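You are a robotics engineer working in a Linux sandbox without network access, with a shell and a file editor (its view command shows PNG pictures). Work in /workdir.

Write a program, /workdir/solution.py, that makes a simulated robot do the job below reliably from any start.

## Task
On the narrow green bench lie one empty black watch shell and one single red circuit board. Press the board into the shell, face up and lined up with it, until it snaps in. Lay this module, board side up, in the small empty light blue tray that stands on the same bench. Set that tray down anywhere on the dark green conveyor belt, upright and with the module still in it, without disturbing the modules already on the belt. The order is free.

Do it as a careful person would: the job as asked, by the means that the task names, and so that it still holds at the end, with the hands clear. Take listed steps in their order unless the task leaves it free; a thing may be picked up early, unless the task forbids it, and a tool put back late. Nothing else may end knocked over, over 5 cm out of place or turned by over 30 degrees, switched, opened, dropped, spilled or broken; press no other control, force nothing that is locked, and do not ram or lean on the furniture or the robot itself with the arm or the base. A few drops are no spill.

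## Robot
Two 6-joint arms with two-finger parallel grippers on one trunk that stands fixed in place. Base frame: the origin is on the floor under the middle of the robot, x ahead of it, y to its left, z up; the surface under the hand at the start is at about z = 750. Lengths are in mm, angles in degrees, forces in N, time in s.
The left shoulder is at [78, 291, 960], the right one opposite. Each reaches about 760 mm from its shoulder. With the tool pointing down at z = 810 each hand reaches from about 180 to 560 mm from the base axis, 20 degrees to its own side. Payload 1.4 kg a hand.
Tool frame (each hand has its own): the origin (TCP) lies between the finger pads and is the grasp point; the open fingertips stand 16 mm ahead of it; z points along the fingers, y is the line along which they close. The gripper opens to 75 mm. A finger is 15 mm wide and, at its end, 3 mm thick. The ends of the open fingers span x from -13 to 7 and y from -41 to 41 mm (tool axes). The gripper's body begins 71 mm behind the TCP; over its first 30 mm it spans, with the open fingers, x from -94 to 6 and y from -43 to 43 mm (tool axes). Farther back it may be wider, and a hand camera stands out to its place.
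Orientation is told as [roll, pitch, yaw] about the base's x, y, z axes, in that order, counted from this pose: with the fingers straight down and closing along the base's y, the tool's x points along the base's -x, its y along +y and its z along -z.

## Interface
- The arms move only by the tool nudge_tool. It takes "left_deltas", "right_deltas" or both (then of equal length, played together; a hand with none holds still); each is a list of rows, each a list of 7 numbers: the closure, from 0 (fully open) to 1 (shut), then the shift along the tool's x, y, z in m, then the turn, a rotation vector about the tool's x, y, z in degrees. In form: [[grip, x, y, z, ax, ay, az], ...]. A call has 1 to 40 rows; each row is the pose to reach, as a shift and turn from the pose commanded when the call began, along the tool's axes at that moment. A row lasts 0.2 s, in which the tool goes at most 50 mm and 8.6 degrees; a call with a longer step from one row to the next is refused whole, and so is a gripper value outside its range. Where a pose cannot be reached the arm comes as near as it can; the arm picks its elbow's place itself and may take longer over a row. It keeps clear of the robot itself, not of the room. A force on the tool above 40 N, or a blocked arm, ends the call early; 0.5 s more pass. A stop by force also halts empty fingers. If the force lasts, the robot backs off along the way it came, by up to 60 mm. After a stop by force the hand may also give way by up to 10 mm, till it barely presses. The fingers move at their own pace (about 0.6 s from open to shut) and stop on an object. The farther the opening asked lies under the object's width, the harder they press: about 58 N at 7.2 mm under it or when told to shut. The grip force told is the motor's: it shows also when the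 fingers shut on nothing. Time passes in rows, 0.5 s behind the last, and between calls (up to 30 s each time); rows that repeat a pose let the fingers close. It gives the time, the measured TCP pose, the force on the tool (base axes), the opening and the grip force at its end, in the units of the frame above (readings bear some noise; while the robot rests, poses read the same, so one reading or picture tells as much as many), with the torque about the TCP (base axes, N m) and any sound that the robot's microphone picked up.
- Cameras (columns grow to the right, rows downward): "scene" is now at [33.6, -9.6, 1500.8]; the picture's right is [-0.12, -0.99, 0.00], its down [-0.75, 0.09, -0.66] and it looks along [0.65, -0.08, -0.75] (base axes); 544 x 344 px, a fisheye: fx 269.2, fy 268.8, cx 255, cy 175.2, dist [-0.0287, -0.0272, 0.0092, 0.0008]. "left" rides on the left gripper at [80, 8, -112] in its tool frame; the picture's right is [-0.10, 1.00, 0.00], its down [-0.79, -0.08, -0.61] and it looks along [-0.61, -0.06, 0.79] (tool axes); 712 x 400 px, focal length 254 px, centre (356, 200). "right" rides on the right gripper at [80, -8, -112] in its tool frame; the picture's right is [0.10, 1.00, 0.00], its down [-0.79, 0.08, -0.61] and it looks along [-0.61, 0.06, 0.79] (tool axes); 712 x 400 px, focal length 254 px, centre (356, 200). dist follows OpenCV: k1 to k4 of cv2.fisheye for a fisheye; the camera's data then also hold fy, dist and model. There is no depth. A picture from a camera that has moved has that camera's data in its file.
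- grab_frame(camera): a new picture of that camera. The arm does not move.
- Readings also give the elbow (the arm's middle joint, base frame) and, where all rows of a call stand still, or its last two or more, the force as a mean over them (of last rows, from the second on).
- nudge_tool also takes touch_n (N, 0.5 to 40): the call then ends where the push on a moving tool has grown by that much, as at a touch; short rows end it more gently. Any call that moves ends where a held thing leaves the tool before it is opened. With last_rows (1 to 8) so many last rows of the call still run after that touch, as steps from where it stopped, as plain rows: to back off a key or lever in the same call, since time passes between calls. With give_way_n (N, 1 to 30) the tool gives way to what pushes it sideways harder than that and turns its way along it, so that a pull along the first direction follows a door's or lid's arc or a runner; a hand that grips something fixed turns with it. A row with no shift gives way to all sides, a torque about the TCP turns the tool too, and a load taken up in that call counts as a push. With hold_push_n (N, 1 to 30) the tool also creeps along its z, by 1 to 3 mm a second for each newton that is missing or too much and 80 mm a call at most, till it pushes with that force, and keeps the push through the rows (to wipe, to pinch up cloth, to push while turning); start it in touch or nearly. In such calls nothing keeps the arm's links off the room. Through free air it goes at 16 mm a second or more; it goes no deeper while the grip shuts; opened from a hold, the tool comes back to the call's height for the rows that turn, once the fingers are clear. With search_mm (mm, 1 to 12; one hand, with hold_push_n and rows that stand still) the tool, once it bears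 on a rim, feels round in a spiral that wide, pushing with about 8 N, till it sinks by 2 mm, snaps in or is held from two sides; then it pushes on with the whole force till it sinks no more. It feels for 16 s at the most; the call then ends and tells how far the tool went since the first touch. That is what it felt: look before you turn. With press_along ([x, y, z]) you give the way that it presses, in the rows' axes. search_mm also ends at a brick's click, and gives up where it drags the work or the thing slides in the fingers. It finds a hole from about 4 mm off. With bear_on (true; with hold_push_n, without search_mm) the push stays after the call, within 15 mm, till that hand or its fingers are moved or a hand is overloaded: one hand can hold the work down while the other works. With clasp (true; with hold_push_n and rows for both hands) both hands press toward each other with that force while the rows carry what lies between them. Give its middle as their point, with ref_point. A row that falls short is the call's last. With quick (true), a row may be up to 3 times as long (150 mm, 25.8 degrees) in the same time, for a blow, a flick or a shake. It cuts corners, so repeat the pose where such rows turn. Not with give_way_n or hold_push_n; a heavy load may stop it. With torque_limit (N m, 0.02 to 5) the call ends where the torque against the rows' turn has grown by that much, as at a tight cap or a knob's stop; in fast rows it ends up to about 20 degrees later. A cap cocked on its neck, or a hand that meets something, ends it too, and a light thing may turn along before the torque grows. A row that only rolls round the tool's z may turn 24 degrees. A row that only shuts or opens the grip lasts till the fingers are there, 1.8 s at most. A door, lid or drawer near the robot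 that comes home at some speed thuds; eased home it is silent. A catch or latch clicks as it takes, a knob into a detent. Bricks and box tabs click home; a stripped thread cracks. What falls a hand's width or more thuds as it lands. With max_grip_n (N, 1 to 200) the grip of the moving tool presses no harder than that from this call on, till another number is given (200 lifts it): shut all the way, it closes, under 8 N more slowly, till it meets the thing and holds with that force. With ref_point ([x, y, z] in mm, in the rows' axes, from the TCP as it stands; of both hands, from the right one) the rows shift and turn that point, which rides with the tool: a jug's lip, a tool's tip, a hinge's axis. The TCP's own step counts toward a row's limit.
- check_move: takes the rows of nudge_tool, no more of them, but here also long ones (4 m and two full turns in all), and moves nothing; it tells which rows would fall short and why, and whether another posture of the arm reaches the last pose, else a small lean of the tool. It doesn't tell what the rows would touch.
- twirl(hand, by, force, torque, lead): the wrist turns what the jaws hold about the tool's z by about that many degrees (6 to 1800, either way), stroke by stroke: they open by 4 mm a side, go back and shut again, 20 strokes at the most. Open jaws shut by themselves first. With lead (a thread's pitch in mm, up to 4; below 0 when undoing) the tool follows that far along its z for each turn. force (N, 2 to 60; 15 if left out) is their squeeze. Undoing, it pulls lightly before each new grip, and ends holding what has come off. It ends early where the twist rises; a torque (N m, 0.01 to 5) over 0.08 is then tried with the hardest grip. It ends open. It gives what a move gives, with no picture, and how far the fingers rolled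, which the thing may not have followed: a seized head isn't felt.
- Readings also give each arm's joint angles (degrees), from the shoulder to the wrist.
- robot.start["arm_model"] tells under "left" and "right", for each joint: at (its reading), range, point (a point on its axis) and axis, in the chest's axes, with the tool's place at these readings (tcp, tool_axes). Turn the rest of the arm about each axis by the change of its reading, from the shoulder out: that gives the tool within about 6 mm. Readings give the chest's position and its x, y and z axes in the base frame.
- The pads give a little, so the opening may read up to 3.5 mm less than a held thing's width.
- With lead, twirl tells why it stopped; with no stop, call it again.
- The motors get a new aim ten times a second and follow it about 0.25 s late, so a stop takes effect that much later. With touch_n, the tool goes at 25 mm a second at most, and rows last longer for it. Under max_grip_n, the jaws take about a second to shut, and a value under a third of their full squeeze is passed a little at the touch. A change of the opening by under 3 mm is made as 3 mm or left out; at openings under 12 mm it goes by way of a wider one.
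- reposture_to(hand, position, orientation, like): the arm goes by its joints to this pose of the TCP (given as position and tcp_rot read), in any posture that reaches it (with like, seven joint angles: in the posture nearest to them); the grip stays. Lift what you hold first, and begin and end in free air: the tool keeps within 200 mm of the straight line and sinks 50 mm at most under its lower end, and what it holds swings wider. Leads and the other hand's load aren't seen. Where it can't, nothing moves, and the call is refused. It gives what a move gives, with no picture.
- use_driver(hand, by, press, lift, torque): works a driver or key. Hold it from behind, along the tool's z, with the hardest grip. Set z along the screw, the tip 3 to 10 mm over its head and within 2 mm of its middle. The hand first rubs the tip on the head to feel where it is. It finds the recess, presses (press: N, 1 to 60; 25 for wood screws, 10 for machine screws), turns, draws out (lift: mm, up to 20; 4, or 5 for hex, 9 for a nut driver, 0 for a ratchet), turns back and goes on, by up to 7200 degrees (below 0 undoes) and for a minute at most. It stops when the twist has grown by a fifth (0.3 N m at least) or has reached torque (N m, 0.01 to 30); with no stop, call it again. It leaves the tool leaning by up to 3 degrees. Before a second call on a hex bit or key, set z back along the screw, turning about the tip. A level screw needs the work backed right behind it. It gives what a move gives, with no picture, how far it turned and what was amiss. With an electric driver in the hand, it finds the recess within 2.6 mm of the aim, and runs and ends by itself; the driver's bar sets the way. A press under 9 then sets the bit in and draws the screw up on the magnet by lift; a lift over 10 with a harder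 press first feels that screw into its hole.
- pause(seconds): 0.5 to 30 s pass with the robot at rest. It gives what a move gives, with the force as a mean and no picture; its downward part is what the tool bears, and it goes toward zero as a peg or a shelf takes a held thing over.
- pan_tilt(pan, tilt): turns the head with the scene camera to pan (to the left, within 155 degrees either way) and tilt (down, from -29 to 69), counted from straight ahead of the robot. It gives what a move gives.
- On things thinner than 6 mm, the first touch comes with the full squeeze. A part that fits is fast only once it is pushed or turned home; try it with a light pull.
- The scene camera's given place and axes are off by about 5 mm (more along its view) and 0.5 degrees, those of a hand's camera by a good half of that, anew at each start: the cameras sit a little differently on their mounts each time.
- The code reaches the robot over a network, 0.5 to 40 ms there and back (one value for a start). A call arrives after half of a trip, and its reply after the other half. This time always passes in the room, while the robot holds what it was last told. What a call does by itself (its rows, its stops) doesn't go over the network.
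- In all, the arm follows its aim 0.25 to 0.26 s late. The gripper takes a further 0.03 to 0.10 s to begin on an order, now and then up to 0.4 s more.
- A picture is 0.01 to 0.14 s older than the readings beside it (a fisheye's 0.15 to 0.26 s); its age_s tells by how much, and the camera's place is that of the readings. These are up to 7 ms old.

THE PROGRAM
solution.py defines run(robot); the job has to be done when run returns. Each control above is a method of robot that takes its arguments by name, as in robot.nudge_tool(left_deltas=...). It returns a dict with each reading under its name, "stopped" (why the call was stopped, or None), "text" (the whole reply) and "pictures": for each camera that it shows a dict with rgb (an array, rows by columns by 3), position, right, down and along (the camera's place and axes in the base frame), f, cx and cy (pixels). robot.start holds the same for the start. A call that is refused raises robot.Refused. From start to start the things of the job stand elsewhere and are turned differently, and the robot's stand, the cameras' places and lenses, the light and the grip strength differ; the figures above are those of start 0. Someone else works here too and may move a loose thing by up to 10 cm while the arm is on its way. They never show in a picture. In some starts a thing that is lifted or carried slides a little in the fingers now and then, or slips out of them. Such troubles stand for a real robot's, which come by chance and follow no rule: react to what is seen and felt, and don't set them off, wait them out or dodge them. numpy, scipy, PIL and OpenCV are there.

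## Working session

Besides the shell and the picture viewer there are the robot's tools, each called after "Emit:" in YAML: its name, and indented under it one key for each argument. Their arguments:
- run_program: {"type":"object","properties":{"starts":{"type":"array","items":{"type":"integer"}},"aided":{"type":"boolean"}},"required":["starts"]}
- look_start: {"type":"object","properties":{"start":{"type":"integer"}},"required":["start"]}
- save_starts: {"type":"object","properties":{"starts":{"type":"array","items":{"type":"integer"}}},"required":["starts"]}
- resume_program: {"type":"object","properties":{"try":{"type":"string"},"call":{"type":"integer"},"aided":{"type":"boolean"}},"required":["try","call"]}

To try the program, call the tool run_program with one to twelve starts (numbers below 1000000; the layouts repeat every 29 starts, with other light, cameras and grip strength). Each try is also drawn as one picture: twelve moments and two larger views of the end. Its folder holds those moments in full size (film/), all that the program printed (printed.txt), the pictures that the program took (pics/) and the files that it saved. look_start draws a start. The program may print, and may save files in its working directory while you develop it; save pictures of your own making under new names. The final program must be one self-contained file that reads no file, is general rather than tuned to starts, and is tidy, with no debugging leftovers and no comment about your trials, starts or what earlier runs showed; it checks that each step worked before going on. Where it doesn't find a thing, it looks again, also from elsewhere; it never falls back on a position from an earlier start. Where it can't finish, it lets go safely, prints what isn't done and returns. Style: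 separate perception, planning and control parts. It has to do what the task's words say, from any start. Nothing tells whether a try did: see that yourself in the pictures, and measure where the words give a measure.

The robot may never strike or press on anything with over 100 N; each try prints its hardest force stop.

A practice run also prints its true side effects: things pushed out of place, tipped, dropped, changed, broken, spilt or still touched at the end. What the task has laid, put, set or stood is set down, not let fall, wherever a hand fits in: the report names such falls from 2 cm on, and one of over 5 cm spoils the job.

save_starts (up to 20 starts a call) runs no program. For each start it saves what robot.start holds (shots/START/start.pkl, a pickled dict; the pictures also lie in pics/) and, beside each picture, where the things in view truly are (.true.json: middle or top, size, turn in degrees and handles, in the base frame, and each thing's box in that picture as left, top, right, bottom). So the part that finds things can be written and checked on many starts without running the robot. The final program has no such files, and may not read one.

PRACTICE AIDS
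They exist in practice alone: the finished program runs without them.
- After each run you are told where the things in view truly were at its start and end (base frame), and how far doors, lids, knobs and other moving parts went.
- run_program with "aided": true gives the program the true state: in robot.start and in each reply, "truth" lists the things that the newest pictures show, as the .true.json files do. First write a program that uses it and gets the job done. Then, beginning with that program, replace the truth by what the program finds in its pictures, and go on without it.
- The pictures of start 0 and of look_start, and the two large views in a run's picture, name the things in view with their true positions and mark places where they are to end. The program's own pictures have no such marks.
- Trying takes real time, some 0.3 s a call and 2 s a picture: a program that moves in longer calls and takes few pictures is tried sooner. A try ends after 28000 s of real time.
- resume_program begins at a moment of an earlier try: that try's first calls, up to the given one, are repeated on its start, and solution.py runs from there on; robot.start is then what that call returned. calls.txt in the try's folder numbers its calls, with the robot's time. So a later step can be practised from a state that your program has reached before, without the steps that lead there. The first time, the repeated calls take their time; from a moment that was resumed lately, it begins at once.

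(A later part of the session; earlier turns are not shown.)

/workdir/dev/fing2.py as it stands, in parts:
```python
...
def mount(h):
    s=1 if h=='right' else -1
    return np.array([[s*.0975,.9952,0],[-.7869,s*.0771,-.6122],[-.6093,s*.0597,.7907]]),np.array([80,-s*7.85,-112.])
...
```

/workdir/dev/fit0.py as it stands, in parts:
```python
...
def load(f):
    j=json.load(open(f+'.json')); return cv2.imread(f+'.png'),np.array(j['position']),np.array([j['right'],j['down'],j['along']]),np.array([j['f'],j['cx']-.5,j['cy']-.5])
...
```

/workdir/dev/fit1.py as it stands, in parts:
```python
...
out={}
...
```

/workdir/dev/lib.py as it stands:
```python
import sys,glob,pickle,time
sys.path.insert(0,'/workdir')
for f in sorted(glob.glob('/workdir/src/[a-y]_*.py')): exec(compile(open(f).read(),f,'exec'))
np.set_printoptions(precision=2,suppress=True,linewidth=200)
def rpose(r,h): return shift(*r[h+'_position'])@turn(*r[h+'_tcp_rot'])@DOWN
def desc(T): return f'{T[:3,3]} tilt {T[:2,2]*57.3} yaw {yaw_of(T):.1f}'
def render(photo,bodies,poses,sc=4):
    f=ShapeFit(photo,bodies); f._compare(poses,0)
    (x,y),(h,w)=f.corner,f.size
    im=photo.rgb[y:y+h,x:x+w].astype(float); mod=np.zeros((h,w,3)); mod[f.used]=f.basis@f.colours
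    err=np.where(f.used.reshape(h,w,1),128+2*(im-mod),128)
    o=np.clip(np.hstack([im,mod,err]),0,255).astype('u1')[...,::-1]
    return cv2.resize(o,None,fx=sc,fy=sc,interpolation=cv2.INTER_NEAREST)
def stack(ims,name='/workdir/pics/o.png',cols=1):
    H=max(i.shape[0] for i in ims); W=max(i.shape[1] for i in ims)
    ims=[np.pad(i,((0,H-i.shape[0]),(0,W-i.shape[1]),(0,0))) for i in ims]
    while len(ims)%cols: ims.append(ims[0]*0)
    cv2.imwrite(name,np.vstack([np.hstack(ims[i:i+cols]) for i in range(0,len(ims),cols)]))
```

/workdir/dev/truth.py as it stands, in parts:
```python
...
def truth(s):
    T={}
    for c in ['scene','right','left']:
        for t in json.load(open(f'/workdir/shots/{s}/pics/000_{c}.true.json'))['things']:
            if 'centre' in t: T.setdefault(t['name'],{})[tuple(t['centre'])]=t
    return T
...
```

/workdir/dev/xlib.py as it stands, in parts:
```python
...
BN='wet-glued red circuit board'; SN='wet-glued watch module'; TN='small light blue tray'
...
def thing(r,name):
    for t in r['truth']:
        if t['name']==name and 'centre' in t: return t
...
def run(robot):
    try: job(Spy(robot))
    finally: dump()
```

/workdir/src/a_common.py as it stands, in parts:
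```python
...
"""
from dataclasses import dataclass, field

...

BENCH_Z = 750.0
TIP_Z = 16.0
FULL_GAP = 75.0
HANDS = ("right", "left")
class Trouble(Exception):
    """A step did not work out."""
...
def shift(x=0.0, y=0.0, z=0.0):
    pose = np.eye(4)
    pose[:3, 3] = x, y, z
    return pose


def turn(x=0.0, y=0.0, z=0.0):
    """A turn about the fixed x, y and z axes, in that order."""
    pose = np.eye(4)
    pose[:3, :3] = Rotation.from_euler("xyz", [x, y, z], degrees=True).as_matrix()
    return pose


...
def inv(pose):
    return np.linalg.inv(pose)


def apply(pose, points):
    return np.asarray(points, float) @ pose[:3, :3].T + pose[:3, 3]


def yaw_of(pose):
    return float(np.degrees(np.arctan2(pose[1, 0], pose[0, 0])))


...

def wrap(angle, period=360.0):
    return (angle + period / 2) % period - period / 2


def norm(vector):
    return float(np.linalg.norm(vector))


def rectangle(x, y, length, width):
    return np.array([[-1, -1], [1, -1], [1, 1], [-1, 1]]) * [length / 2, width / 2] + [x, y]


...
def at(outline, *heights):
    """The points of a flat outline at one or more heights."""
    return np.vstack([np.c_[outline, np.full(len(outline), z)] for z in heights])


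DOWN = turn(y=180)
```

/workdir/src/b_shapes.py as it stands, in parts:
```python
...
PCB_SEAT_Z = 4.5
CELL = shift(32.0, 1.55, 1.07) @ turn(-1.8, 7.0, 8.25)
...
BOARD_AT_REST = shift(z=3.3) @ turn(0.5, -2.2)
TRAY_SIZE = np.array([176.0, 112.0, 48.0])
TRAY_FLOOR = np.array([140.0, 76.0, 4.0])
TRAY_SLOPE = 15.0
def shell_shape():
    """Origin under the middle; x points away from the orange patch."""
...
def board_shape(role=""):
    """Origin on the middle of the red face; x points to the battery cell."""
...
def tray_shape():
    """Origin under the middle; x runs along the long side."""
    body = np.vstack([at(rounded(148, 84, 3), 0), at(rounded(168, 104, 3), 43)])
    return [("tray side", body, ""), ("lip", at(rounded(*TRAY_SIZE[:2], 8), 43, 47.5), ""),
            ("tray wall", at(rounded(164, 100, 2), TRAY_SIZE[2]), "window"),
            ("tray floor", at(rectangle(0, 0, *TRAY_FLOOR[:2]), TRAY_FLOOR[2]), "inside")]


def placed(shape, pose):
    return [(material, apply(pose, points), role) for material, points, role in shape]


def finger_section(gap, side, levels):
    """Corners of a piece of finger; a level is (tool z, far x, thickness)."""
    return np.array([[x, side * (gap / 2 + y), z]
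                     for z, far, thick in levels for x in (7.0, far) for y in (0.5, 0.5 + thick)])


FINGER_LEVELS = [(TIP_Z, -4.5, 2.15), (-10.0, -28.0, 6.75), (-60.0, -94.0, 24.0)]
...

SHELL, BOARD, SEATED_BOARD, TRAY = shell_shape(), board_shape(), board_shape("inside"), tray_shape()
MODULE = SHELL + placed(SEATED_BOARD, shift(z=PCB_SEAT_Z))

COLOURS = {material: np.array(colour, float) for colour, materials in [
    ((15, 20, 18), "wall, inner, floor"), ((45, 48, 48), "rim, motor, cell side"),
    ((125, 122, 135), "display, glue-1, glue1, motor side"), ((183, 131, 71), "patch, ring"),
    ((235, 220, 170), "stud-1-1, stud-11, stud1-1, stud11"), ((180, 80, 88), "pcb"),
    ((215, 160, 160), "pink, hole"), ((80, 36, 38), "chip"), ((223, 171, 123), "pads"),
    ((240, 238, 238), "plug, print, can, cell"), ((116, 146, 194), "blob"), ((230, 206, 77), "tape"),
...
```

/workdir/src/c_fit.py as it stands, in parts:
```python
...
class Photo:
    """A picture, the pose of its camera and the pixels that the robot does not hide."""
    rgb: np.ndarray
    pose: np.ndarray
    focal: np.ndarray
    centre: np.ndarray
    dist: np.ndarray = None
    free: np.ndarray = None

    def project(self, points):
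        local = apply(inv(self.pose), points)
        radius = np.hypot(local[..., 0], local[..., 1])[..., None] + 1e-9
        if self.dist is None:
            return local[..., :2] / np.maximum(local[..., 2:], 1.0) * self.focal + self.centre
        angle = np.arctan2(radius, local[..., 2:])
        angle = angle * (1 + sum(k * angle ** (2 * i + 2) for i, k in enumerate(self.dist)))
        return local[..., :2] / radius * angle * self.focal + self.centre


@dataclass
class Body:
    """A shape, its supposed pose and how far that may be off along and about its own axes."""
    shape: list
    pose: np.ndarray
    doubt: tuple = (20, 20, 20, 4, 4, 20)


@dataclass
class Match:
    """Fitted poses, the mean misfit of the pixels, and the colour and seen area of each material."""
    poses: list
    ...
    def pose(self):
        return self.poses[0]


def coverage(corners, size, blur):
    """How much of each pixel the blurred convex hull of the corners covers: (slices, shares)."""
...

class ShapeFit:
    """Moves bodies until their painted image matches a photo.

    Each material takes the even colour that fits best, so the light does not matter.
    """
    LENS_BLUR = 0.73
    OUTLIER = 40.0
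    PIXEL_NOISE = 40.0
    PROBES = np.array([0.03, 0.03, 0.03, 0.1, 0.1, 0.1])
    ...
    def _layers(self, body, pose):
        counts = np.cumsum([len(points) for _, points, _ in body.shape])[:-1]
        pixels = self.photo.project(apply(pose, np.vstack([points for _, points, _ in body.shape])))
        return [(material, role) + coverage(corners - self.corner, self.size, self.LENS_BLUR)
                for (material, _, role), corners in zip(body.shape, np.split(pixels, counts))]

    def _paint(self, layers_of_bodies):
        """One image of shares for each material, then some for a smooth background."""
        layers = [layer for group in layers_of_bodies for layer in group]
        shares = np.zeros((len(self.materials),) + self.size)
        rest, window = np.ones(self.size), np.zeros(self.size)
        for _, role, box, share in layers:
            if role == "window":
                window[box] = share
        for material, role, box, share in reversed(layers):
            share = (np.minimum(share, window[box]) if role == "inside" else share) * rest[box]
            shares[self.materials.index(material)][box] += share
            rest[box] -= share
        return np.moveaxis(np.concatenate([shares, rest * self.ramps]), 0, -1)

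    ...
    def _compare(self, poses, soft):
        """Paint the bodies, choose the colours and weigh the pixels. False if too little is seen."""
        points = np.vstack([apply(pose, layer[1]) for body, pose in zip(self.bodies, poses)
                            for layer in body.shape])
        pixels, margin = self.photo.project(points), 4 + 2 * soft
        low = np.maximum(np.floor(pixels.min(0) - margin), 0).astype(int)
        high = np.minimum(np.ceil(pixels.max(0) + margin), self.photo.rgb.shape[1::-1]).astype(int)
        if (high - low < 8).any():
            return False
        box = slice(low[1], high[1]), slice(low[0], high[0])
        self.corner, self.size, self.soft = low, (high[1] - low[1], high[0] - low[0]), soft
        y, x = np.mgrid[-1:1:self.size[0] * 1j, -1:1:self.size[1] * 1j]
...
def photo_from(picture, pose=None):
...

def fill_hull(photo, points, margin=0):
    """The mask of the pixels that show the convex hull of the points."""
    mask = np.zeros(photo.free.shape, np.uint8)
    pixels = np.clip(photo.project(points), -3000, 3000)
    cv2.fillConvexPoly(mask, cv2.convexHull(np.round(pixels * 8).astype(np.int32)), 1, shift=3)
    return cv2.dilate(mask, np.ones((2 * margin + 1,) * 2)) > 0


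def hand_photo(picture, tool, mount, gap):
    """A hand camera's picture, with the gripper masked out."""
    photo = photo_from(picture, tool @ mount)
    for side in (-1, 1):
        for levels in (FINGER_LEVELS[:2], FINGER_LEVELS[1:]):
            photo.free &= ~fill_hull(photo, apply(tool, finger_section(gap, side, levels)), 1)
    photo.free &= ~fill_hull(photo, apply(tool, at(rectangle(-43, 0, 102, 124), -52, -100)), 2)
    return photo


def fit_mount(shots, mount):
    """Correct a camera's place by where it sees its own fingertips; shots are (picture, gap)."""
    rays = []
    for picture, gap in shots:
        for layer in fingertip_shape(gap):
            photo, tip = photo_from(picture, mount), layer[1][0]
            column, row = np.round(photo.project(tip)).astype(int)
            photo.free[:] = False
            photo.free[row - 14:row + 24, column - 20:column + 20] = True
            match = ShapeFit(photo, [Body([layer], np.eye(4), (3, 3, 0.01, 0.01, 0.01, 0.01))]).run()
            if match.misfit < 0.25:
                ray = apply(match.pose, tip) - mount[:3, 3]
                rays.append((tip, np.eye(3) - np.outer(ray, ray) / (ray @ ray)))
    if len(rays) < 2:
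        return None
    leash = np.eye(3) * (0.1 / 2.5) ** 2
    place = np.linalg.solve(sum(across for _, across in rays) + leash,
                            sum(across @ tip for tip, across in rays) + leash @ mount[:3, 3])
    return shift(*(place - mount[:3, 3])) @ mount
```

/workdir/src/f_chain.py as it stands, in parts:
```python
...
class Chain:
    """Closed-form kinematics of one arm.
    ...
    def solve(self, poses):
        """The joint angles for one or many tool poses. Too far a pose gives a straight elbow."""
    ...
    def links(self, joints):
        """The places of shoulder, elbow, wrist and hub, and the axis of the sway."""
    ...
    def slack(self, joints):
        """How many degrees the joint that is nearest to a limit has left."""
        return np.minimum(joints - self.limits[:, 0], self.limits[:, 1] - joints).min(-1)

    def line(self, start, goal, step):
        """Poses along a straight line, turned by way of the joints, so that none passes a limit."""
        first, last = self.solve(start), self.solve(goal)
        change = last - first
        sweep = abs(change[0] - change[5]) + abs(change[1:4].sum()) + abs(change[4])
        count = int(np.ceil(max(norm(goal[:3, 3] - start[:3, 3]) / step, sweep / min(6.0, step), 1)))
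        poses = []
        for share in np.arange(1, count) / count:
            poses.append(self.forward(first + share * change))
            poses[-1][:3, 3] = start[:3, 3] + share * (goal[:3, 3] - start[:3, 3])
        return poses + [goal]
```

```bash
cd /workdir; export OMP_NUM_THREADS=1; python3 - <<'E'
p='src/b_shapes.py'; s=open(p).read()
s=s.replace('''SHELL, BOARD, SEATED_BOARD, TRAY = shell_shape(), board_shape(), board_shape("inside"), tray_shape()
MODULE = SHELL + placed(SEATED_BOARD, shift(z=PCB_SEAT_Z))
''','''def corners_of(shape):
    return np.vstack([points for _, points, _ in shape])


SHELL, TRAY, SEATED_BOARD = shell_shape(), tray_shape(), board_shape("inside")
BOARD = placed(board_shape(), BOARD_AT_REST)
MODULE = SHELL + placed(SEATED_BOARD, shift(z=PCB_SEAT_Z))
''')
open(p,'w').write(s)

p='src/a_common.py'; s=open(p).read()
s=s.replace('''def wrap(''','''def levelled(pose, height):
    return shift(pose[0, 3], pose[1, 3], height) @ turn(z=yaw_of(pose))


def apart(first, second):
    """The level distance between two poses."""
    return norm(first[:2, 3] - second[:2, 3])


def wrap(''')
s=s.replace("BENCH_Z = 750.0\n","BENCH_Z = 750.0\nBELT_Z = 746.0\n")
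open(p,'w').write(s)

p='src/c_fit.py'; s=open(p).read()
s=s.replace('''        return local[..., :2] / radius * angle * self.focal + self.centre
''','''        return local[..., :2] / radius * angle * self.focal + self.centre

    def hull(self, points, margin=0):
        """The mask of the pixels that show the convex hull of the points."""
        mask = np.zeros(self.free.shape, np.uint8)
        pixels = np.clip(self.project(points), -3000, 3000)
        cv2.fillConvexPoly(mask, cv2.convexHull(np.round(pixels * 8).astype(np.int32)), 1, shift=3)
        return cv2.dilate(mask, np.ones((2 * margin + 1,) * 2)) > 0

    def without(self, clouds, margin=1):
        """The same photo with the hulls of some clouds of points masked out."""
        hidden = np.any([self.hull(points, margin) for points in clouds], axis=0)
        return replace(self, free=self.free & ~hidden)
''')
s=s.replace("and the pixels that the robot does not hide","and the mask of the pixels that count")
a=s.index("def fill_hull"); b=s.index("def fit_mount")
s=s[:a]+'''def hand_photo(picture, tool, mount, gap):
    """A hand camera's picture, with the gripper masked out."""
    parts = [finger_section(gap, side, levels)
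             for side in (-1, 1) for levels in (FINGER_LEVELS[:2], FINGER_LEVELS[1:])]
    parts.append(at(rectangle(-43, 0, 104, 126), -51, -100))
    return photo_from(picture, tool @ mount).without([apply(tool, part) for part in parts])


'''+s[b:]
s=s.replace('''    if len(rays) < 2:
        return None
''','''    if len(rays) < 4:
        return None
''')
s=s.replace('''    return shift(*(place - mount[:3, 3])) @ mount''','''    if max(norm(across @ (tip - place)) for tip, across in rays) > 0.6:
        return None
    return shift(*(place - mount[:3, 3])) @ mount''')
open(p,'w').write(s)
s=open('src/a_common.py').read().replace("dataclass, field","dataclass, field, replace"); open('src/a_common.py','w').write(s)
E
cat > src/d_search.py <<'E'


# --------------------------------------------------------------------------------------
# Perception: searching a picture for a shape
# --------------------------------------------------------------------------------------

def is_green(rgb):
    red, green, blue = np.moveaxis(rgb.astype(float), -1, 0)
    return (green > 1.15 * red + 4) & (green > 0.88 * blue)


def is_blue(rgb):
    red, green, blue = np.moveaxis(rgb.astype(float), -1, 0)
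    return (blue > 1.15 * green + 10) & (blue > 1.7 * red + 10)


def is_red(rgb):
    red, green, blue = np.moveaxis(rgb.astype(float), -1, 0)
    return (red > 1.3 * green + 8) & (red > 1.1 * blue)


class TopView:
    """A photo redrawn as a level plane would look from above. Columns run along x, rows along y."""

    def __init__(self, photo, low, high, height, scale):
        self.eye, self.height, self.scale = photo.pose[:3, 3], height, scale
        self.x, self.y = np.meshgrid(np.arange(low[0], high[0], scale), np.arange(low[1], high[1], scale))
        pixels = photo.project(np.dstack([self.x, self.y, np.full_like(self.x, height)])).astype(np.float32)
        self.rgb = cv2.remap(photo.rgb, pixels, None, cv2.INTER_LINEAR).astype(np.float32)
        self.seen = cv2.remap(photo.free.astype(np.uint8), pixels, None, cv2.INTER_NEAREST) > 0

    def shadow(self, points):
        """Where points come to lie in the plane, seen from the camera."""
        return (self.eye + (points - self.eye) * (self.height - self.eye[2]) / (points[:, 2:] - self.eye[2]))[:, :2]

    def blobs(self, mask, bridge, least_area):
        """The places of the pixels of each patch of a mask, with small gaps in it bridged."""
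        joined = cv2.dilate(mask.astype(np.uint8), np.ones((int(bridge / self.scale) | 1,) * 2))
        count, labels = cv2.connectedComponents(joined)
        patches = [mask & (labels == label) for label in range(1, count)]
        return [np.c_[self.x[patch], self.y[patch]] for patch in patches
                if patch.sum() * self.scale ** 2 >= least_area]


def sketch(view, shape, pose, radius, blur):
    """The shape in its usual colours, round its origin in a top view: (colours, coverage)."""
    size = (2 * radius + 1,) * 2
    layers = [(material, role) + coverage((view.shadow(points) - pose[:2, 3]) / view.scale + radius, size, blur)
              for material, points, role in placed(shape, pose)]
    materials = sorted({layer[0] for layer in shape})
    shares, rest = paint(layers, materials, size)
    return np.tensordot(shares, [COLOURS[material] for material in materials], (0, 0)), 1 - rest


def contrast(rgb, ground):
    """How colours differ from the ground's, by ratios, and more in hue than in brightness."""
    ratios = np.log((rgb + 30) / (ground + 30))
    return (ratios - 0.72 * ratios.mean(-1, keepdims=True)).astype(np.float32)


def search(photo, shape, near, reach, is_ground=is_green, allowed=None):
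    """The place and yaw at which a shape that lies flat looks most like the photo: (pose, likeness).

    It looks within reach of the point near, whose height is that of the ground.
    """
    points = corners_of(shape)
    extent = np.linalg.norm(points[:, :2], axis=1).max() + 1.5 * points[:, 2].max()
    footprint = norm(near - photo.pose[:3, 3]) / photo.focal[0]
    scale = max(extent / 45, 0.7 * footprint)
    radius, blur = int(extent / scale) + 4, max(0.9 * footprint / scale, 0.8)
    half = np.asarray(reach) + radius * scale
    view = TopView(photo, near[:2] - half, near[:2] + half + scale, near[2], scale)
    bare, best = is_ground(view.rgb) & view.seen, (shift(*near), 0.0)
    if bare.sum() < 50:
        return best
    ground = np.median(view.rgb[bare], axis=0)
    long_bar = np.ones((int(2.4 * extent / scale) | 1, 1), np.uint8)
    rails = cv2.morphologyEx((view.seen & ~bare).astype(np.uint8), cv2.MORPH_OPEN, long_bar, borderValue=0)
    seen = (view.seen & (cv2.dilate(rails, np.ones((3, 3))) == 0)).astype(np.float32)
    image = contrast(cv2.GaussianBlur(view.rgb, (0, 0), 0.6), ground) * seen[..., None]
    energy, trust = (image ** 2).sum(-1), 0.25 + 0.75 * seen
    x, y = view.x[radius:-radius, radius:-radius], view.y[radius:-radius, radius:-radius]
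    open_to = 1.0 if allowed is None else allowed(x, y)
    for yaw in range(-180, 180, 10):
        colours, cover = sketch(view, shape, shift(*near) @ turn(z=yaw), radius, blur)
        template = contrast(colours + (1 - cover[..., None]) * ground, ground)
        area = cv2.dilate((cover > 0.3).astype(np.float32), np.ones((5, 5)))
        likeness = open_to * 2 * cv2.matchTemplate(image, template, cv2.TM_CCORR) / (
            cv2.matchTemplate(energy, area, cv2.TM_CCORR)
            + cv2.matchTemplate(trust, (template ** 2).sum(-1), cv2.TM_CCORR))
        spot = np.unravel_index(likeness.argmax(), likeness.shape)
        if likeness[spot] > best[1]:
            best = shift(x[spot], y[spot], near[2]) @ turn(z=yaw), float(likeness[spot])
    return best


def blue_outline(photo, shrink=3):
    """A smaller photo that shows only what is blue, for fitting the tray by its outline."""
    size = np.array(photo.rgb.shape[1::-1]) // shrink

    def small(mask):
        return cv2.resize(mask[:size[1] * shrink, :size[0] * shrink].astype(np.float32), tuple(size),
                          interpolation=cv2.INTER_AREA)

    return Photo(100 * small(is_blue(photo.rgb))[..., None], photo.pose, photo.focal / shrink,
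                 (photo.centre + 0.5) / shrink - 0.5, photo.dist, small(photo.free) > 0.99)


def refine(photo, shape, pose, doubt, softening=ShapeFit.WIDE):
    """The best pose of a shape near a guess."""
    if shape is TRAY:
        photo, shape = blue_outline(photo), [("tray", points, "") for _, points, _ in TRAY[:2]]
    return ShapeFit(photo, [Body(shape, pose, doubt)]).run(softening)
E
cat > src/e_layout.py <<'E'


# --------------------------------------------------------------------------------------
# Perception: the furniture
# --------------------------------------------------------------------------------------

@dataclass
class Box:
    pose: np.ndarray
    half: np.ndarray

    @staticmethod
    def between(low, high):
        low, high = np.array(low, float), np.array(high, float)
        return Box(shift(*(low + high) / 2), (high - low) / 2)

    @staticmethod
    def over(places, height, margin):
        """A box that stands on the bench and covers some places."""
        return Box.between(np.r_[places.min(0) - margin, BENCH_Z - 20],
                           np.r_[places.max(0) + margin, BENCH_Z + height])


class Layout:
    """The bench, the belt and what stands in the way, from a picture of the head camera.

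    Going forward: the bench begins at edge, the rail at rail and the belt at belt.
    """
    BEAM_Z = (1074.0, 1200.0)
    BIN_HEIGHT = 70.0
    POST_WIDTH = 44.0
    WIDTH = 520.0

    def __init__(self, photo):
        self.view = view = TopView(photo, (120, -640), (800, 640), BENCH_Z, 2.5)
        green = np.r_[False, is_green(view.rgb)[np.abs(view.y[:, 0]) < 400].mean(0) > 0.3, False]
        strips = view.x[0, 0] + view.scale * (np.flatnonzero(np.diff(green)).reshape(-1, 2) - 0.5)
        strips = strips[strips[:, 1] - strips[:, 0] > 40]
        if len(strips) < 2:
            raise Trouble("the bench and the belt are not in view")
        (self.edge, self.rail), self.belt = strips[0], strips[1, 0]
        self.boxes = [Box.between((self.belt - 4, -2000, self.BEAM_Z[0]), (1200, 2000, self.BEAM_Z[1]))]
        self.bins = []

    def on_bench(self, x, y, margin=0.0):
        inside = (x > self.edge + margin) & (x < self.rail - margin) & (np.abs(y) < self.WIDTH)
        return inside & self.outside_bins(x, y)

    def outside_bins(self, x, y):
        outside = True
        for box in self.bins:
            outside = outside & ((np.abs(x - box.pose[0, 3]) > box.half[0]) | (np.abs(y - box.pose[1, 3]) > box.half[1]))
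        return outside

    def add_tall_things(self, photo):
        """The bins and the post, from a photo with the tray masked out."""
        view = self._view_of(photo)
        rim_scale = 1 - self.BIN_HEIGHT / (view.eye[2] - BENCH_Z)
        for places in view.blobs(is_blue(view.rgb) & view.seen & (view.x < self.belt + 60), 20, 1500):
            rim = view.eye[:2] + (places - view.eye[:2]) * rim_scale
            self.bins.append(Box.over(np.vstack([places, rim]), self.BIN_HEIGHT, 0))
        grey = (np.ptp(view.rgb, axis=-1) < 0.3 * view.rgb.max(-1)) & (view.rgb.min(-1) > 60)
        behind = (view.x > self.belt + 8) & (view.x < self.belt + 30) & self.outside_bins(view.x, view.y)
        middle = (self.rail + self.belt) / 2
        for places in view.blobs(grey & behind & view.seen, 0, 300):
            rays = places - view.eye[:2]
            y = view.eye[1] + np.median(rays[:, 1] / rays[:, 0]) * (middle - view.eye[0])
            self.boxes.append(Box.over(np.array([[middle, y]]), 800, self.POST_WIDTH / 2))
        self.boxes += self.bins

    def add_low_things(self, photo):
        """Tools on the bench and modules on the belt, from a photo with the job's things masked out."""
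        view = self._view_of(photo)
        tools = view.seen & ~is_green(view.rgb) & self.on_bench(view.x, view.y, 12)
        modules = view.seen & is_red(view.rgb) & (view.x > self.belt) & self.outside_bins(view.x, view.y)
        self.boxes += [Box.over(places, 12, 5) for places in view.blobs(tools, 15, 150)]
        self.boxes += [Box.over(places, 30, 45) for places in view.blobs(modules, 15, 60)]

    @staticmethod
    def _view_of(photo):
        return TopView(photo, (120, -640), (800, 640), BENCH_Z, 2.5)
E
python3 - <<'E'
p='/workdir/src/e_layout.py'; s=open(p).read()
s=s.replace("self.view = view = TopView(photo, (120, -640), (800, 640), BENCH_Z, 2.5)","view = self._view_of(photo)")
open(p,'w').write(s)
p='/workdir/src/c_fit.py'; s=open(p).read()
a=s.index("        layers = [layer for group in layers_of_bodies"); b=s.index("        return np.moveaxis(np.concatenate([shares")
s=s[:a]+"        shares, rest = paint(sum(layers_of_bodies, []), self.materials, self.size)\n"+s[b:]
s=s.replace('''class ShapeFit:''','''def paint(layers, materials, size):
    """Each material's share of each pixel and what is left; a layer is (material, role, slices, shares)."""
    shares, rest, window = np.zeros((len(materials),) + size), np.ones(size), np.zeros(size)
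    for _, role, box, share in layers:
        if role == "window":
            window[box] = share
    for material, role, box, share in reversed(layers):
        share = (np.minimum(share, window[box]) if role == "inside" else share) * rest[box]
        shares[materials.index(material)][box] += share
        rest[box] -= share
    return shares, rest


class ShapeFit:''')
s=s.replace("apply(pose, np.vstack([points for _, points, _ in body.shape]))","apply(pose, corners_of(body.shape))")
s=s.replace('''np.vstack([apply(pose, layer[1]) for body, pose in zip(self.bodies, poses)
                            for layer in body.shape])''','''np.vstack([apply(pose, corners_of(body.shape)) for body, pose in zip(self.bodies, poses)])''')
open(p,'w').write(s)
E
cat > dev/t8.py <<'E'
exec(open('/workdir/dev/lib.py').read())
exec(open('/workdir/dev/xlib.py').read())
from dev.truth import truth
def tp(t,n):
    T=shift(*t['centre'][:2],750)@turn(z=t['yaw'])
    return T@shift(-13.2,-7.3) if n==BN else T
for s in (0,1,3,7,12,13,14,18,19,22,23,27):
    L=pickle.load(open(f'runs/014_start{s}/log.pkl','rb'))
    e=[e for e in L if e[0]=='scene'][0]; ph=photo_from(e[2]['pictures']['scene'])
    off={3:-50,7:-150,18:-50,19:50,22:50,27:-50}.get(s,0)
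    lay=Layout(ph); o=f'{s:2d} {lay.edge:.0f} {lay.rail:.0f} {lay.belt:.0f}'; t0=time.time()
    for n,sh in ((TN,TRAY),(BN,BOARD),(SN,SHELL)):
        t=thing(e[2],n) or list(truth(s).get(n,{0:dict(centre=[412,-127+off],yaw=90)}).values())[0]
        mid=np.array([(lay.edge+lay.rail)/2,0,750])
        if sh is TRAY:
            P,l=search(ph,sh,mid+[100,0,0],(220,500)); P,l=search(ph,sh,P[:3,3],30)
        else: P,l=search(ph,sh,mid,(140,500),allowed=lay.on_bench)
        ph=ph.without([apply(P,corners_of(sh))],3)
        if sh is TRAY: lay.add_tall_things(ph)
        T=tp(t,n); o+=f' | {(P-T)[:2,3].round()} {wrap(yaw_of(P)-yaw_of(T),180 if n==TN else 360):4.0f} {l:.2f}'
    lay.add_low_things(ph)
    print(o,round(time.time()-t0,1)); print('     ',' '.join('(%d,%d|%d,%d,%d)'%(*(b.pose[:2,3]-[0,off]),*b.half) for b in lay.boxes[1:]))
E
python3 dev/t8.py
```

```text
 0 214 446 489 | [ 2. -5.]    5 0.96 | [-1. -4.]    0 0.96 | [ 1. -3.]   -6 0.89 1.3
      (467,269|22,22,410) (342,-484|174,155,45) (785,-618|55,61,25) (756,-540|51,50,25) (538,-515|58,62,25) (547,-223|55,61,25) (791,221|51,61,25) (577,226|57,56,25) (571,491|61,53,25)
 1 259 491 531 | [-4.  7.]    2 0.95 | [-6.  8.]    0 0.96 | [-8.  7.]    1 0.88 1.3
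      (511,284|22,22,410) (392,-472|177,152,45) (788,-528|53,56,25) (585,-501|57,63,25) (596,-210|56,60,25) (613,508|61,53,25)
 3 261 496 536 | [-6.  7.]   -4 0.94 | [-2.  8.]    0 0.95 | [-0.  7.]    3 0.83 1.3
      (516,281|22,22,410) (393,-451|176,138,45) (791,-530|51,50,25) (586,-500|58,62,25) (597,-211|55,58,25) (621,235|53,55,25) (611,505|53,52,25)
 7 206 444 484 | [-3.  0.]   -2 0.97 | [-2. -2.]    0 0.95 | [-4. -1.]    6 0.92 1.3
      (463,278|22,22,410) (348,-401|171,88,45) (547,-222|55,60,25) (790,232|52,62,25) (576,238|58,61,25) (567,506|60,51,25) (590,776|62,56,25)
12 221 459 496 | [6. 1.]    0 0.96 | [10. -1.]    0 0.95 | [8. 2.]   -5 0.90 1.3
      (477,279|22,22,410) (358,-481|176,155,45) (796,-613|46,61,25) (771,-541|58,53,25) (553,-513|58,63,25) (561,-217|53,60,25) (585,236|57,58,25) (793,235|48,57,25) (575,503|62,56,25)
13 269 499 544 | [ 3. -4.]    0 0.90 | [ 4. -1.]    0 0.95 | [ 4. -0.]    2 0.90 1.3
      (521,273|22,22,410) (400,-480|179,154,45) (792,-547|50,55,25) (592,-512|57,62,25) (602,-221|55,61,25) (631,232|58,62,25) (626,495|63,60,25)
14 256 489 531 | [-6. -1.]    1 0.97 | [-8. -3.]    0 0.95 | [-8. -2.]   -6 0.85 1.3
      (510,273|22,22,410) (384,-483|175,153,45) (783,-543|58,58,25) (576,-515|58,62,25) (591,-223|58,61,25) (621,228|58,58,25) (615,497|62,55,25)
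18 209 441 484 | [-6. -5.]    3 0.96 | [-6. -7.]    0 0.94 | [-6. -8.]    1 0.91 1.3
      (462,268|22,22,410) (339,-458|175,131,45) (750,-551|60,58,25) (536,-523|61,63,25) (547,-230|57,62,25) (788,221|53,61,25) (575,227|60,60,25) (567,493|62,56,25)
19 261 491 536 | [-4. -2.]    2 0.95 | [-4.  1.]    0 0.93 | [-4.  2.]   -1 0.76 1.3
      (513,276|22,22,410) (451,-651|111,38,45) (392,-480|177,149,45) (790,-538|52,56,25) (586,-511|58,63,25) (595,-218|55,61,25) (622,232|57,60,25) (613,496|63,58,25)
22 264 499 539 | [  1. -11.]    2 0.96 | [ 0. -7.]    0 0.95 | [ 1. -5.]    2 0.91 1.2
      (518,268|22,22,410) (445,-655|112,34,45) (397,-487|177,152,45) (593,-518|61,63,25) (602,-226|52,58,25) (620,490|62,52,25)
23 269 504 544 | [ 3. -5.]   -3 0.96 | [ 6. -7.]    0 0.96 | [ 8. -6.]   -4 0.87 1.2
      (523,271|22,22,410) (403,-486|181,153,45) (598,-523|56,63,25) (607,-227|55,60,25) (635,227|57,57,25) (626,493|61,51,25)
27 216 449 491 | [ 1. -3.]    2 0.95 | [ 0. -4.]    0 0.95 | [ 4. -4.]   -3 0.85 1.2
      (470,270|22,22,410) (343,-456|176,133,45) (753,-545|58,55,25) (537,-517|60,62,25) (555,-225|57,62,25) (795,225|47,60,25) (580,226|57,58,25) (575,495|62,55,25)
```

```bash
cd /workdir; export OMP_NUM_THREADS=1; python3 - <<'E'
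p='src/d_search.py'; s=open(p).read()
s=s.replace("(red > 1.3 * green + 8) & (red > 1.1 * blue)","(red > 1.15 * green + 6) & (red > blue)")
open(p,'w').write(s)
p='src/e_layout.py'; s=open(p).read()
s=s.replace("(view.x > self.belt) &","(view.x > self.belt + 10) &")
open(p,'w').write(s)
E
python3 dev/t8.py | sed -n '2~2p' | sed -E 's/\((7[0-9][0-9]|[0-9]+,-[4-6][0-9][0-9])[^)]*\)//g'
cat > src/g_things.py <<'E'


# --------------------------------------------------------------------------------------
# Planning: the things of the job, and where to take hold of them
# --------------------------------------------------------------------------------------

def outline_points(corners, spacing, *heights):
    """Points along the edges of a polygon, at some heights."""
    sides = [np.linspace(first, last, int(np.ceil(norm(last - first) / spacing)), endpoint=False)
             for first, last in zip(corners, np.roll(corners, -1, 0))]
    return at(np.vstack(sides), *heights)


@dataclass(eq=False)
class Thing:
    """A loose thing. Its origin lies on the ground; pose is None while it has not been seen.

    The grasps are poses of the tool in its frame, each with a cost. Held, it leaves the fingers
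    open by about width; they come to it opened by play more.
    """
    name: str
    shape: list
    grasps: list
    width: float
    play: float
    squeeze: float
    walls: list = None
    pose: np.ndarray = None

    def __post_init__(self):
        corners = corners_of(self.shape)
        bounds = Box.between(corners.min(0), corners.max(0))
        self.walls = self.walls or [bounds]
        self.opening = self.width + self.play
        self.points = outline_points(rectangle(*bounds.pose[:2, 3], *2 * bounds.half[:2]),
                                     max(bounds.half[0] / 3, 16), 0, corners[:, 2].max())

    def boxes(self):
        return [] if self.pose is None else [Box(self.pose @ wall.pose, wall.half) for wall in self.walls]


def pinch(place, yaw, height):
    """Fingers pointing down, their tips over a place. At yaw 0 the camera is on the side of -x."""
    return shift(*place, height) @ turn(z=yaw) @ shift(1.25, 0, TIP_Z) @ DOWN


SEATING = shift(z=PCB_SEAT_Z) @ inv(BOARD_AT_REST)
CELL_YAW = yaw_of(CELL)
CELL_GRASPS = [(pinch(CELL[:2, 3], CELL_YAW, 1.8), 0.0),
               (pinch(apply(CELL, [2.5, 0, 0])[:2], CELL_YAW + 180, 1.8), 0.15)]
PRESSES = [(pinch((0, 0), yaw, PCB_SEAT_Z + 2.5), cost)
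           for yaw, cost in ((0, 0.0), (180, 0.05), (90, 0.05), (-90, 0.05))]


def make_things():
    """The shell, the board, the module that they become, and the tray."""
    shell = Thing("shell", SHELL, [(pinch((0, 0), yaw, 3.0), 0.0) for yaw in (0, 90, 180, -90)], 35.5, 19, 12)
    board = Thing("board", BOARD, CELL_GRASPS, 16, 13, 20)
    module = Thing("module", MODULE, [(SEATING @ grasp, cost) for grasp, cost in CELL_GRASPS], 16, 13, 20)
    walls, grasps = [], []
    for yaw in (0, 90, 180, -90):
        out, length = TRAY_SIZE[:2] if yaw % 180 == 0 else TRAY_SIZE[1::-1]
        lip = turn(z=yaw) @ shift(out / 2 - 3.5, 0, TRAY_SIZE[2] - 5) @ turn(y=TRAY_SLOPE)
        walls.append(Box(lip @ shift(z=-19), np.array([3, length / 2, 25])))
        leans = ((0, 0.0), (18, 0.02)) if length > out else ((0, 0.1),)
        grasps += [(lip @ turn(z=side) @ turn(y=lean) @ DOWN, cost) for side in (-90, 90) for lean, cost in leans]
    return shell, board, module, Thing("tray", TRAY, grasps, 4, 30, 30, walls)


def gripper_points(gap):
    """Points on the outside of the gripper and its camera, in the tool frame."""
    levels, fars, thicks = np.array(FINGER_LEVELS[::-1]).T
    points = []
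    for z in (TIP_Z, 5, -10, -26, -43, -60):
        far, y = np.interp(z, levels, fars), gap / 2 + np.interp(z, levels, thicks)
        points += [(x, side * y, z) for x in np.linspace(7, far, 2 + int(-far / 35)) for side in (-1, 1)]
    body = outline_points(rectangle(-44, 0, 100, 120), 50, -75)
    return np.vstack([points, body, outline_points(rectangle(70, 0, 70, 56), 40, -100)])
E
cat > src/h_plan.py <<'E'


# --------------------------------------------------------------------------------------
# Planning: clearance, routes and the choice of hand, grasp and place
# --------------------------------------------------------------------------------------

@dataclass
class Plan:
    """Which hand takes a thing how, the pose to bring it to, and how awkward all that is."""
    hand: str
    grasp: np.ndarray
    goal: np.ndarray
    cost: float


def distance_to(boxes, points):
    """From points to the nearest box; negative inside of one."""
    points, nearest = points.astype(np.float32), np.full(points.shape[:-1], 100.0, np.float32)
    for box in boxes:
        frame = inv(box.pose).astype(np.float32)
        near = np.abs(points[..., 1] - box.pose[1, 3]) < np.abs(box.pose[1, :3]) @ box.half + 70
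        beyond = np.abs(points[near] @ frame[:3, :3].T + frame[:3, 3]) - box.half.astype(np.float32)
        gaps = np.sqrt((np.maximum(beyond, 0) ** 2).sum(-1)) + np.minimum(beyond.max(-1), 0)
        nearest[near] = np.minimum(nearest[near], gaps)
    return nearest


def arm_balls(chain, joints):
    """The middles of the balls that make up an arm from the elbow on."""
    _, elbow, wrist, hub, axis = chain.links(joints)
    return np.stack([elbow + share * (wrist - elbow) for share in np.linspace(0, 1, 9)]
                    + [hub + length * axis for length in (0, 28, 56)], -2)


def unease(ease):
    """A cost that is 1 with no room at all and fades with more of it."""
    return np.exp(-np.maximum(ease, -40) / 6.0)


def grid_poses(xs, ys, yaws, height):
    turns = [turn(z=yaw) for yaw in yaws]
    return np.array([shift(x, y, height) @ turned for x in xs for y in ys for turned in turns])


class Planner:
    """Chooses moves by their ease: the least room, in mm, to any obstacle or limit of the arm."""
    ARM_RADIUS = 35.0
    AMPLE = 20.0
    EXTRA_MOVE = 0.3
    TOO_AWKWARD = 2.5
    VIEWING = shift(34, 0, 30) @ SEATING

    def __init__(self, chains, layout, things):
        self.chains, self.layout, self.things = chains, layout, things

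    def obstacles(self, *ignored):
        return self.layout.boxes + [box for thing in self.things if thing not in ignored for box in thing.boxes()]

    def ease(self, hand, tools, points, boxes):
        """The ease of tool poses; the points, in the tool frame, are the gripper and its load."""
        chain = self.chains[hand]
        joints = chain.solve(tools)
        ease = np.minimum(chain.slack(joints) - 2, 0.6 * (joints[..., 2] - 20))
        possible = ease > -5
        tools, balls = tools[possible], arm_balls(chain, joints[possible])
        places = points @ np.swapaxes(tools[:, :3, :3], 1, 2) + tools[:, None, :3, 3]
        room = np.minimum(distance_to(boxes, places).min(-1), distance_to(boxes, balls).min(-1) - self.ARM_RADIUS)
        ease[possible] = np.minimum(ease[possible], room)
        return np.where(possible, ease, -40)

    @staticmethod
    def outfit(gap, thing=None, held=None):
        """The points of the gripper and of what it holds."""
        return gripper_points(gap) if thing is None else np.vstack([gripper_points(gap), apply(held, thing.points)])

    def access(self, thing, hand, grasp, poses, loaded, ignored=()):
        """The cost of coming down to a thing at some poses, or of coming down with it."""
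        lifts = np.array([shift(z=lift) for lift in ((0, 22) if thing.shape is TRAY else (0, 28, 56))])
        points = self.outfit(thing.opening, thing if loaded else None, inv(grasp))
        boxes = self.obstacles(thing, *ignored)
        return unease(self.ease(hand, lifts[:, None] @ poses @ grasp, points, boxes).min(0))

    def table(self, thing, poses, loaded, ignored=()):
        """The access costs by hand and grasp (rows) and by pose (columns)."""
        return np.array([self.access(thing, hand, grasp, poses, loaded, ignored) + cost / 2
                         for hand in HANDS for grasp, cost in thing.grasps])

    def transfer(self, thing, goals, goal_costs=0.0):
        """The best way to bring a thing to one of the goals in one go."""
        costs = self.table(thing, thing.pose[None], False) + self.table(thing, goals, True) + goal_costs
        row, column = np.unravel_index(costs.argmin(), costs.shape)
        hand, grasp = divmod(row, len(thing.grasps))
        return Plan(HANDS[hand], thing.grasps[grasp][0], goals[column], float(costs[row, column]))

    def onward(self, thing, spots, goals, goal_costs=0.0, ignored=()):
        """For each spot, the cost of bringing a thing from there to one of the goals."""
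        arrival = (self.table(thing, goals, True, ignored) + goal_costs).min(1, keepdims=True)
        return (self.table(thing, spots, False, ignored) + arrival).min(0)

    def spots(self, thing):
        """Poses on the bench, and a cost for being far from where the thing is."""
        margin = 75 if thing.shape is TRAY else 62
        poses = grid_poses(np.linspace(self.layout.edge + margin, self.layout.rail - margin + 15, 4),
                           np.arange(-300, 301, 30), range(-180, 180, 30), BENCH_Z)
        turned = np.abs(wrap(np.array([yaw_of(pose) for pose in poses]) - yaw_of(thing.pose)))
        return poses, np.linalg.norm(poses[:, :2, 3] - thing.pose[:2, 3], axis=1) / 3000 + turned / 4000

    def next_move(self, thing, goals, goal_costs=0.0):
        """A move to a goal or, if that is much better, to a spot from which to go on: (plan, is it the last)."""
        direct = self.transfer(thing, goals, goal_costs)
        if direct.cost > 2 * self.EXTRA_MOVE:
            spots, detour = self.spots(thing)
            relay = self.transfer(thing, spots, detour + self.onward(thing, spots, goals, goal_costs))
            if relay.cost + self.EXTRA_MOVE < direct.cost:
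                return relay, False
        return direct, True

    def in_tray(self, module, tray):
        """Poses of the module on the tray's floor, with a cost for lying off its middle."""
        middle = inv(shift(*module.walls[0].pose[:2, 3]))
        places = [(x, yaw) for x in (-10, 0, 10, 20) for yaw in (-15, 0, 15)]
        poses = [tray.pose @ turn(z=end) @ shift(-x, 0, TRAY_FLOOR[2]) @ turn(z=yaw) @ middle
                 for end in (0, 180) for x, yaw in places]
        return np.array(poses), np.array([abs(x) / 600 for x, _ in places] * 2)

    def on_belt(self, tray):
        """Poses of the tray wholly on the belt, with a cost for being near its edge or far away."""
        poses, costs = [], []
        for yaw in range(-180, 180, 10):
            depth = np.abs(turn(z=yaw)[0, :2]) @ TRAY_SIZE[:2] / 2
            for margin, cost in ((14, 0.12), (22, 0.04), (30, 0.0)):
                for y in range(-360, 361, 30):
                    poses.append(shift(self.layout.belt + depth + margin, y, BELT_Z) @ turn(z=yaw))
                    costs.append(cost + abs(y - tray.pose[1, 3]) / 5000)
        return np.array(poses), np.array(costs)

    def insertion(self, hand, board, shell, sites):
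        """The cost of putting the board into the shell at some sites."""
        grasp = board.grasps[0][0]
        return np.maximum(*[self.access(board, hand, grasp, sites @ pose, True, (shell,))
                            for pose in (SEATING, shift(z=-20) @ self.VIEWING)])

    def prepare(self, shell, board, module, tray):
        """The hand for the assembly, and a move that it needs first: (hand, thing, plan) or (hand, None, None)."""
        grasp = board.grasps[0][0]
        picks = {hand: self.access(board, hand, grasp, board.pose[None], False, (shell,))[0] for hand in HANDS}
        spots, detour = self.spots(shell)
        sites = np.concatenate([shell.pose[None], spots])
        onward = self.onward(module, sites, *self.in_tray(module, tray), ignored=(shell, board))
        costs = {hand: self.insertion(hand, board, shell, sites) + min(picks[hand], 1.0)
                 + np.minimum(onward, onward.min() + 0.8 * self.EXTRA_MOVE) for hand in HANDS}
        hand = min(HANDS, key=lambda hand: costs[hand].min())
        blocking = self.access(board, hand, grasp, board.pose[None], False)[0] - picks[hand]
        plan = self.transfer(shell, spots, detour + costs[hand][1:])
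        if plan.cost + self.EXTRA_MOVE < costs[hand][0] + blocking:
            return hand, shell, plan
        if picks[hand] > 2 * self.EXTRA_MOVE:
            spots, detour = self.spots(board)
            plan = self.transfer(board, spots, detour + self.access(board, hand, grasp, spots, False))
            if plan.cost < picks[hand] + 0.5:
                return hand, board, plan
        return hand, None, None

    def press(self, module, *parts):
        """The hand and the pose of its shut fingers, in the module's frame, for pressing the board home."""
        plans = [Plan(hand, pose, module.pose,
                      cost + 0.05 * HANDS.index(hand) + self.access(module, hand, pose, module.pose[None], False, parts)[0])
                 for hand in HANDS for pose, cost in PRESSES]
        return min(plans, key=lambda plan: plan.cost)

    def hover(self, hand, tool, points, boxes, lifts):
        """The first of some lifts over a tool pose that leaves room, or else the one that leaves most."""
        poses = np.array([shift(z=lift) @ tool for lift in lifts])
        return poses[np.minimum(self.ease(hand, poses, points, boxes), 12).argmax()]

    def route(self, hand, start, goal, points, boxes, floor):
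        """Poses from start to goal that stay as low as the obstacles and a floor let them."""
        chain, lifts = self.chains[hand], np.arange(0, 131, 8.0)
        boxes = boxes + [Box.between((-2000, -2000, 0), (2000, 2000, floor))]
        line = np.array([start] + chain.line(start, goal, 25))
        steps = np.arange(len(line))
        best = None
        for pull in (0, 40, 80, 130):
            bowed = line.copy()
            bowed[:, 0, 3] -= pull * np.sin(np.pi * steps / steps[-1]) ** 0.5
            eases = self.ease(hand, np.array([shift(z=lift) for lift in lifts])[:, None] @ bowed, points, boxes)
            needed = lifts[(np.minimum(eases, self.AMPLE) - 0.05 * lifts[:, None]).argmax(0)]
            bowed[:, 2, 3] += (needed - 14 * np.maximum(np.abs(steps[:, None] - steps) - 1, 0)).max(1)
            ease = np.minimum(self.ease(hand, bowed, points, boxes), self.AMPLE)
            cost = unease(ease).max() + unease(ease).mean() + pull / 1000
            if best is None or cost < best[0]:
                best = cost, ease.min(), bowed
            if ease.min() >= 0.7 * self.AMPLE:
                break
        _, ease, poses = best
        corners = [start, *poses, goal]
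        return [pose for first, last in zip(corners, corners[1:]) if not np.allclose(first, last)
                for pose in chain.line(first, last, 32, 7.5)], ease
E
python3 - <<'E'
p='/workdir/src/f_chain.py'; s=open(p).read()
s=s.replace("def line(self, start, goal, step):","def line(self, start, goal, step, angle=6.0):").replace("min(6.0, step)","min(angle, step)")
open(p,'w').write(s)
E
cat > dev/t9.py <<'E'
exec(open('/workdir/dev/lib.py').read())
exec(open('/workdir/dev/xlib.py').read())
from dev.truth import truth
st=pickle.load(open('shots/0/start.pkl','rb'))
chains={h:Chain(st['arm_model'][h],np.array(st['chest position'])) for h in HANDS}
class Lay: pass
def world(s):
    T=truth(s); g=lambda n:list(T[n].values())[0] if n in T else None
    cx,off=g('green conveyor belt')['centre'][:2]; L=Lay(); L.belt=cx-176; L.rail=L.belt-42; L.edge=L.belt-276
    L.boxes=[Box.between((L.belt-4,-2000,1074),(1200,2000,1200)),Box.over(np.array([[L.belt-21,273+off]]),800,22),Box.over(np.array([[L.edge-45,-630+off],[L.belt+30,-330+off]]),70,0),
      Box.over(np.array([[L.belt+62,-220+off]]),30,58),Box.over(np.array([[L.belt+88,230+off]]),30,58),Box.over(np.array([[L.belt+80,497+off]]),30,58),Box.over(np.array([[L.belt+50,-515+off]]),30,58)]
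    th=make_things(); P=lambda t:shift(*t['centre'][:2],750)@turn(z=t['yaw'])
    th[0].pose=P(g(SN)); th[1].pose=P(g(BN) or dict(centre=[L.belt-128,-127+off],yaw=90))@shift(-13.2,-7.3); th[3].pose=P(g(TN))
    return Planner(chains,L,th),th
d=lambda T:'(%d,%d,%d)'%(T[0,3],T[1,3],yaw_of(T))
gi=lambda th,p:[i for i,(g,c) in enumerate(th.grasps) if g is p.grasp][0]
def sim(pl,th):
    shell,board,module,tray=th; o=''
    def rt(t,p):
        _,e=pl.route(p.hand,shift(z=22)@t.pose@p.grasp,shift(z=22)@p.goal@p.grasp,pl.outfit(t.width,t,inv(p.grasp)),pl.obstacles(t),750); return e
    for k in range(4):
        hand,t,p=pl.prepare(*th)
        if t is None: break
        o+=f' {t.name}{d(t.pose)}>{p.hand[0]}{d(p.goal)} {p.cost:.2f} e{rt(t,p):.0f};'; t.pose=p.goal
    o+=f' ins {hand[0]} {pl.insertion(hand,board,shell,shell.pose[None])[0]:.2f} pick {pl.access(board,hand,board.grasps[0][0],board.pose[None],False)[0]:.2f}'
    module.pose=shell.pose; shell.pose=board.pose=None
    o+=f' press {pl.press(module).cost:.2f};'
    for t,goals in ((module,lambda:pl.in_tray(module,tray)),(tray,lambda:pl.on_belt(tray))):
        for k in range(3):
            p,last=pl.next_move(t,*goals()); o+=f' {t.name[0]}>{p.hand[0]}{gi(t,p)}{d(p.goal)} {p.cost:.2f} e{rt(t,p):.0f}'; t.pose=p.goal
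            if last: break
        module.pose=None
    return o
if __name__=='__main__':
  for s in range(29):
    t0=time.time(); o=sim(*world(s)); print(s,o,round(time.time()-t0),flush=True)
E
python3 dev/t9.py
```

```text
      (467,269|22,22,410)     (551,-223|61,63,25)  (577,228|60,61,25) (571,491|63,58,25)
      (511,284|22,22,410)    (596,-211|61,63,25) (620,241|57,58,25) (613,507|63,60,25)
      (516,281|22,22,410)    (601,-212|61,62,25) (625,238|60,58,25) (617,502|62,57,25)
      (463,278|22,22,410)  (551,-223|61,63,25)  (576,237|61,62,25) (567,503|62,58,25) (590,772|65,60,25)
      (477,279|22,22,410)     (566,-218|61,63,25) (586,236|58,63,25)  (575,501|65,61,25)
      (521,273|22,22,410)    (607,-221|62,63,25) (632,232|60,65,25) (627,493|65,63,25)
      (510,273|22,22,410)    (593,-225|63,65,25) (621,231|61,63,25) (617,495|65,62,25)
      (462,268|22,22,410)    (550,-230|62,65,25)  (575,227|60,62,25) (567,490|65,62,25)
      (513,276|22,22,410)     (598,-220|63,65,25) (622,233|60,63,25) (615,495|65,62,25)
      (518,268|22,22,410)     (606,-227|61,62,25) (626,227|56,60,25) (620,490|65,60,25)
      (523,271|22,22,410)    (611,-228|61,63,25) (633,228|58,61,25) (626,495|63,57,25)
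      (470,270|22,22,410)    (555,-226|62,63,25)  (581,228|58,61,25) (576,493|63,58,25)
0  ins r 0.06 pick 0.00 press 0.01; m>l1(306,186,165) 0.26 e20 t>l5(619,30,50) 0.17 e15 1/workdir/src/h_plan.py:185: RuntimeWarning: invalid value encountered in sqrt
  bowed[:, 0, 3] -= pull * np.sin(np.pi * steps / steps[-1]) ** 0.5
Traceback (most recent call last):
  File "/workdir/dev/t9.py", line 36, in <module>
    t0=time.time(); o=sim(*world(s)); print(s,o,round(time.time()-t0),flush=True)
                      ~~~^^^^^^^^^^^
  File "/workdir/dev/t9.py", line 30, in sim
    p,last=pl.next_move(t,*goals()); o+=f' {t.name[0]}>{p.hand[0]}{gi(t,p)}{d(p.goal)} {p.cost:.2f} e{rt(t,p):.0f}'; t.pose=p.goal
                                                                                                      ~~^^^^^
  File "/workdir/dev/t9.py", line 20, in rt
    _,e=pl.route(p.hand,shift(z=22)@t.pose@p.grasp,shift(z=22)@p.goal@p.grasp,pl.outfit(t.width,t,inv(p.grasp)),pl.obstacles(t),750); return e
        ~~~~~~~~^^^^^^^^^^^^^^^^^^^^^^^^^^^^^^^^^^^^^^^^^^^^^^^^^^^^^^^^^^^^^^^^^^^^^^^^^^^^^^^^^^^^^^^^^^^^^^^^^^^^^^^^^^^^^^^^^^^^
  File "/workdir/src/h_plan.py", line 198, in route
    for pose in chain.line(first, last, 32, 7.5)], ease
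                ~~~~~~~~~~^^^^^^^^^^^^^^^^^^^^^^
  File "/workdir/src/f_chain.py", line 76, in line
    count = int(np.ceil(max(norm(goal[:3, 3] - start[:3, 3]) / step, sweep / min(angle, step), 1)))
ValueError: cannot convert float NaN to integer
```

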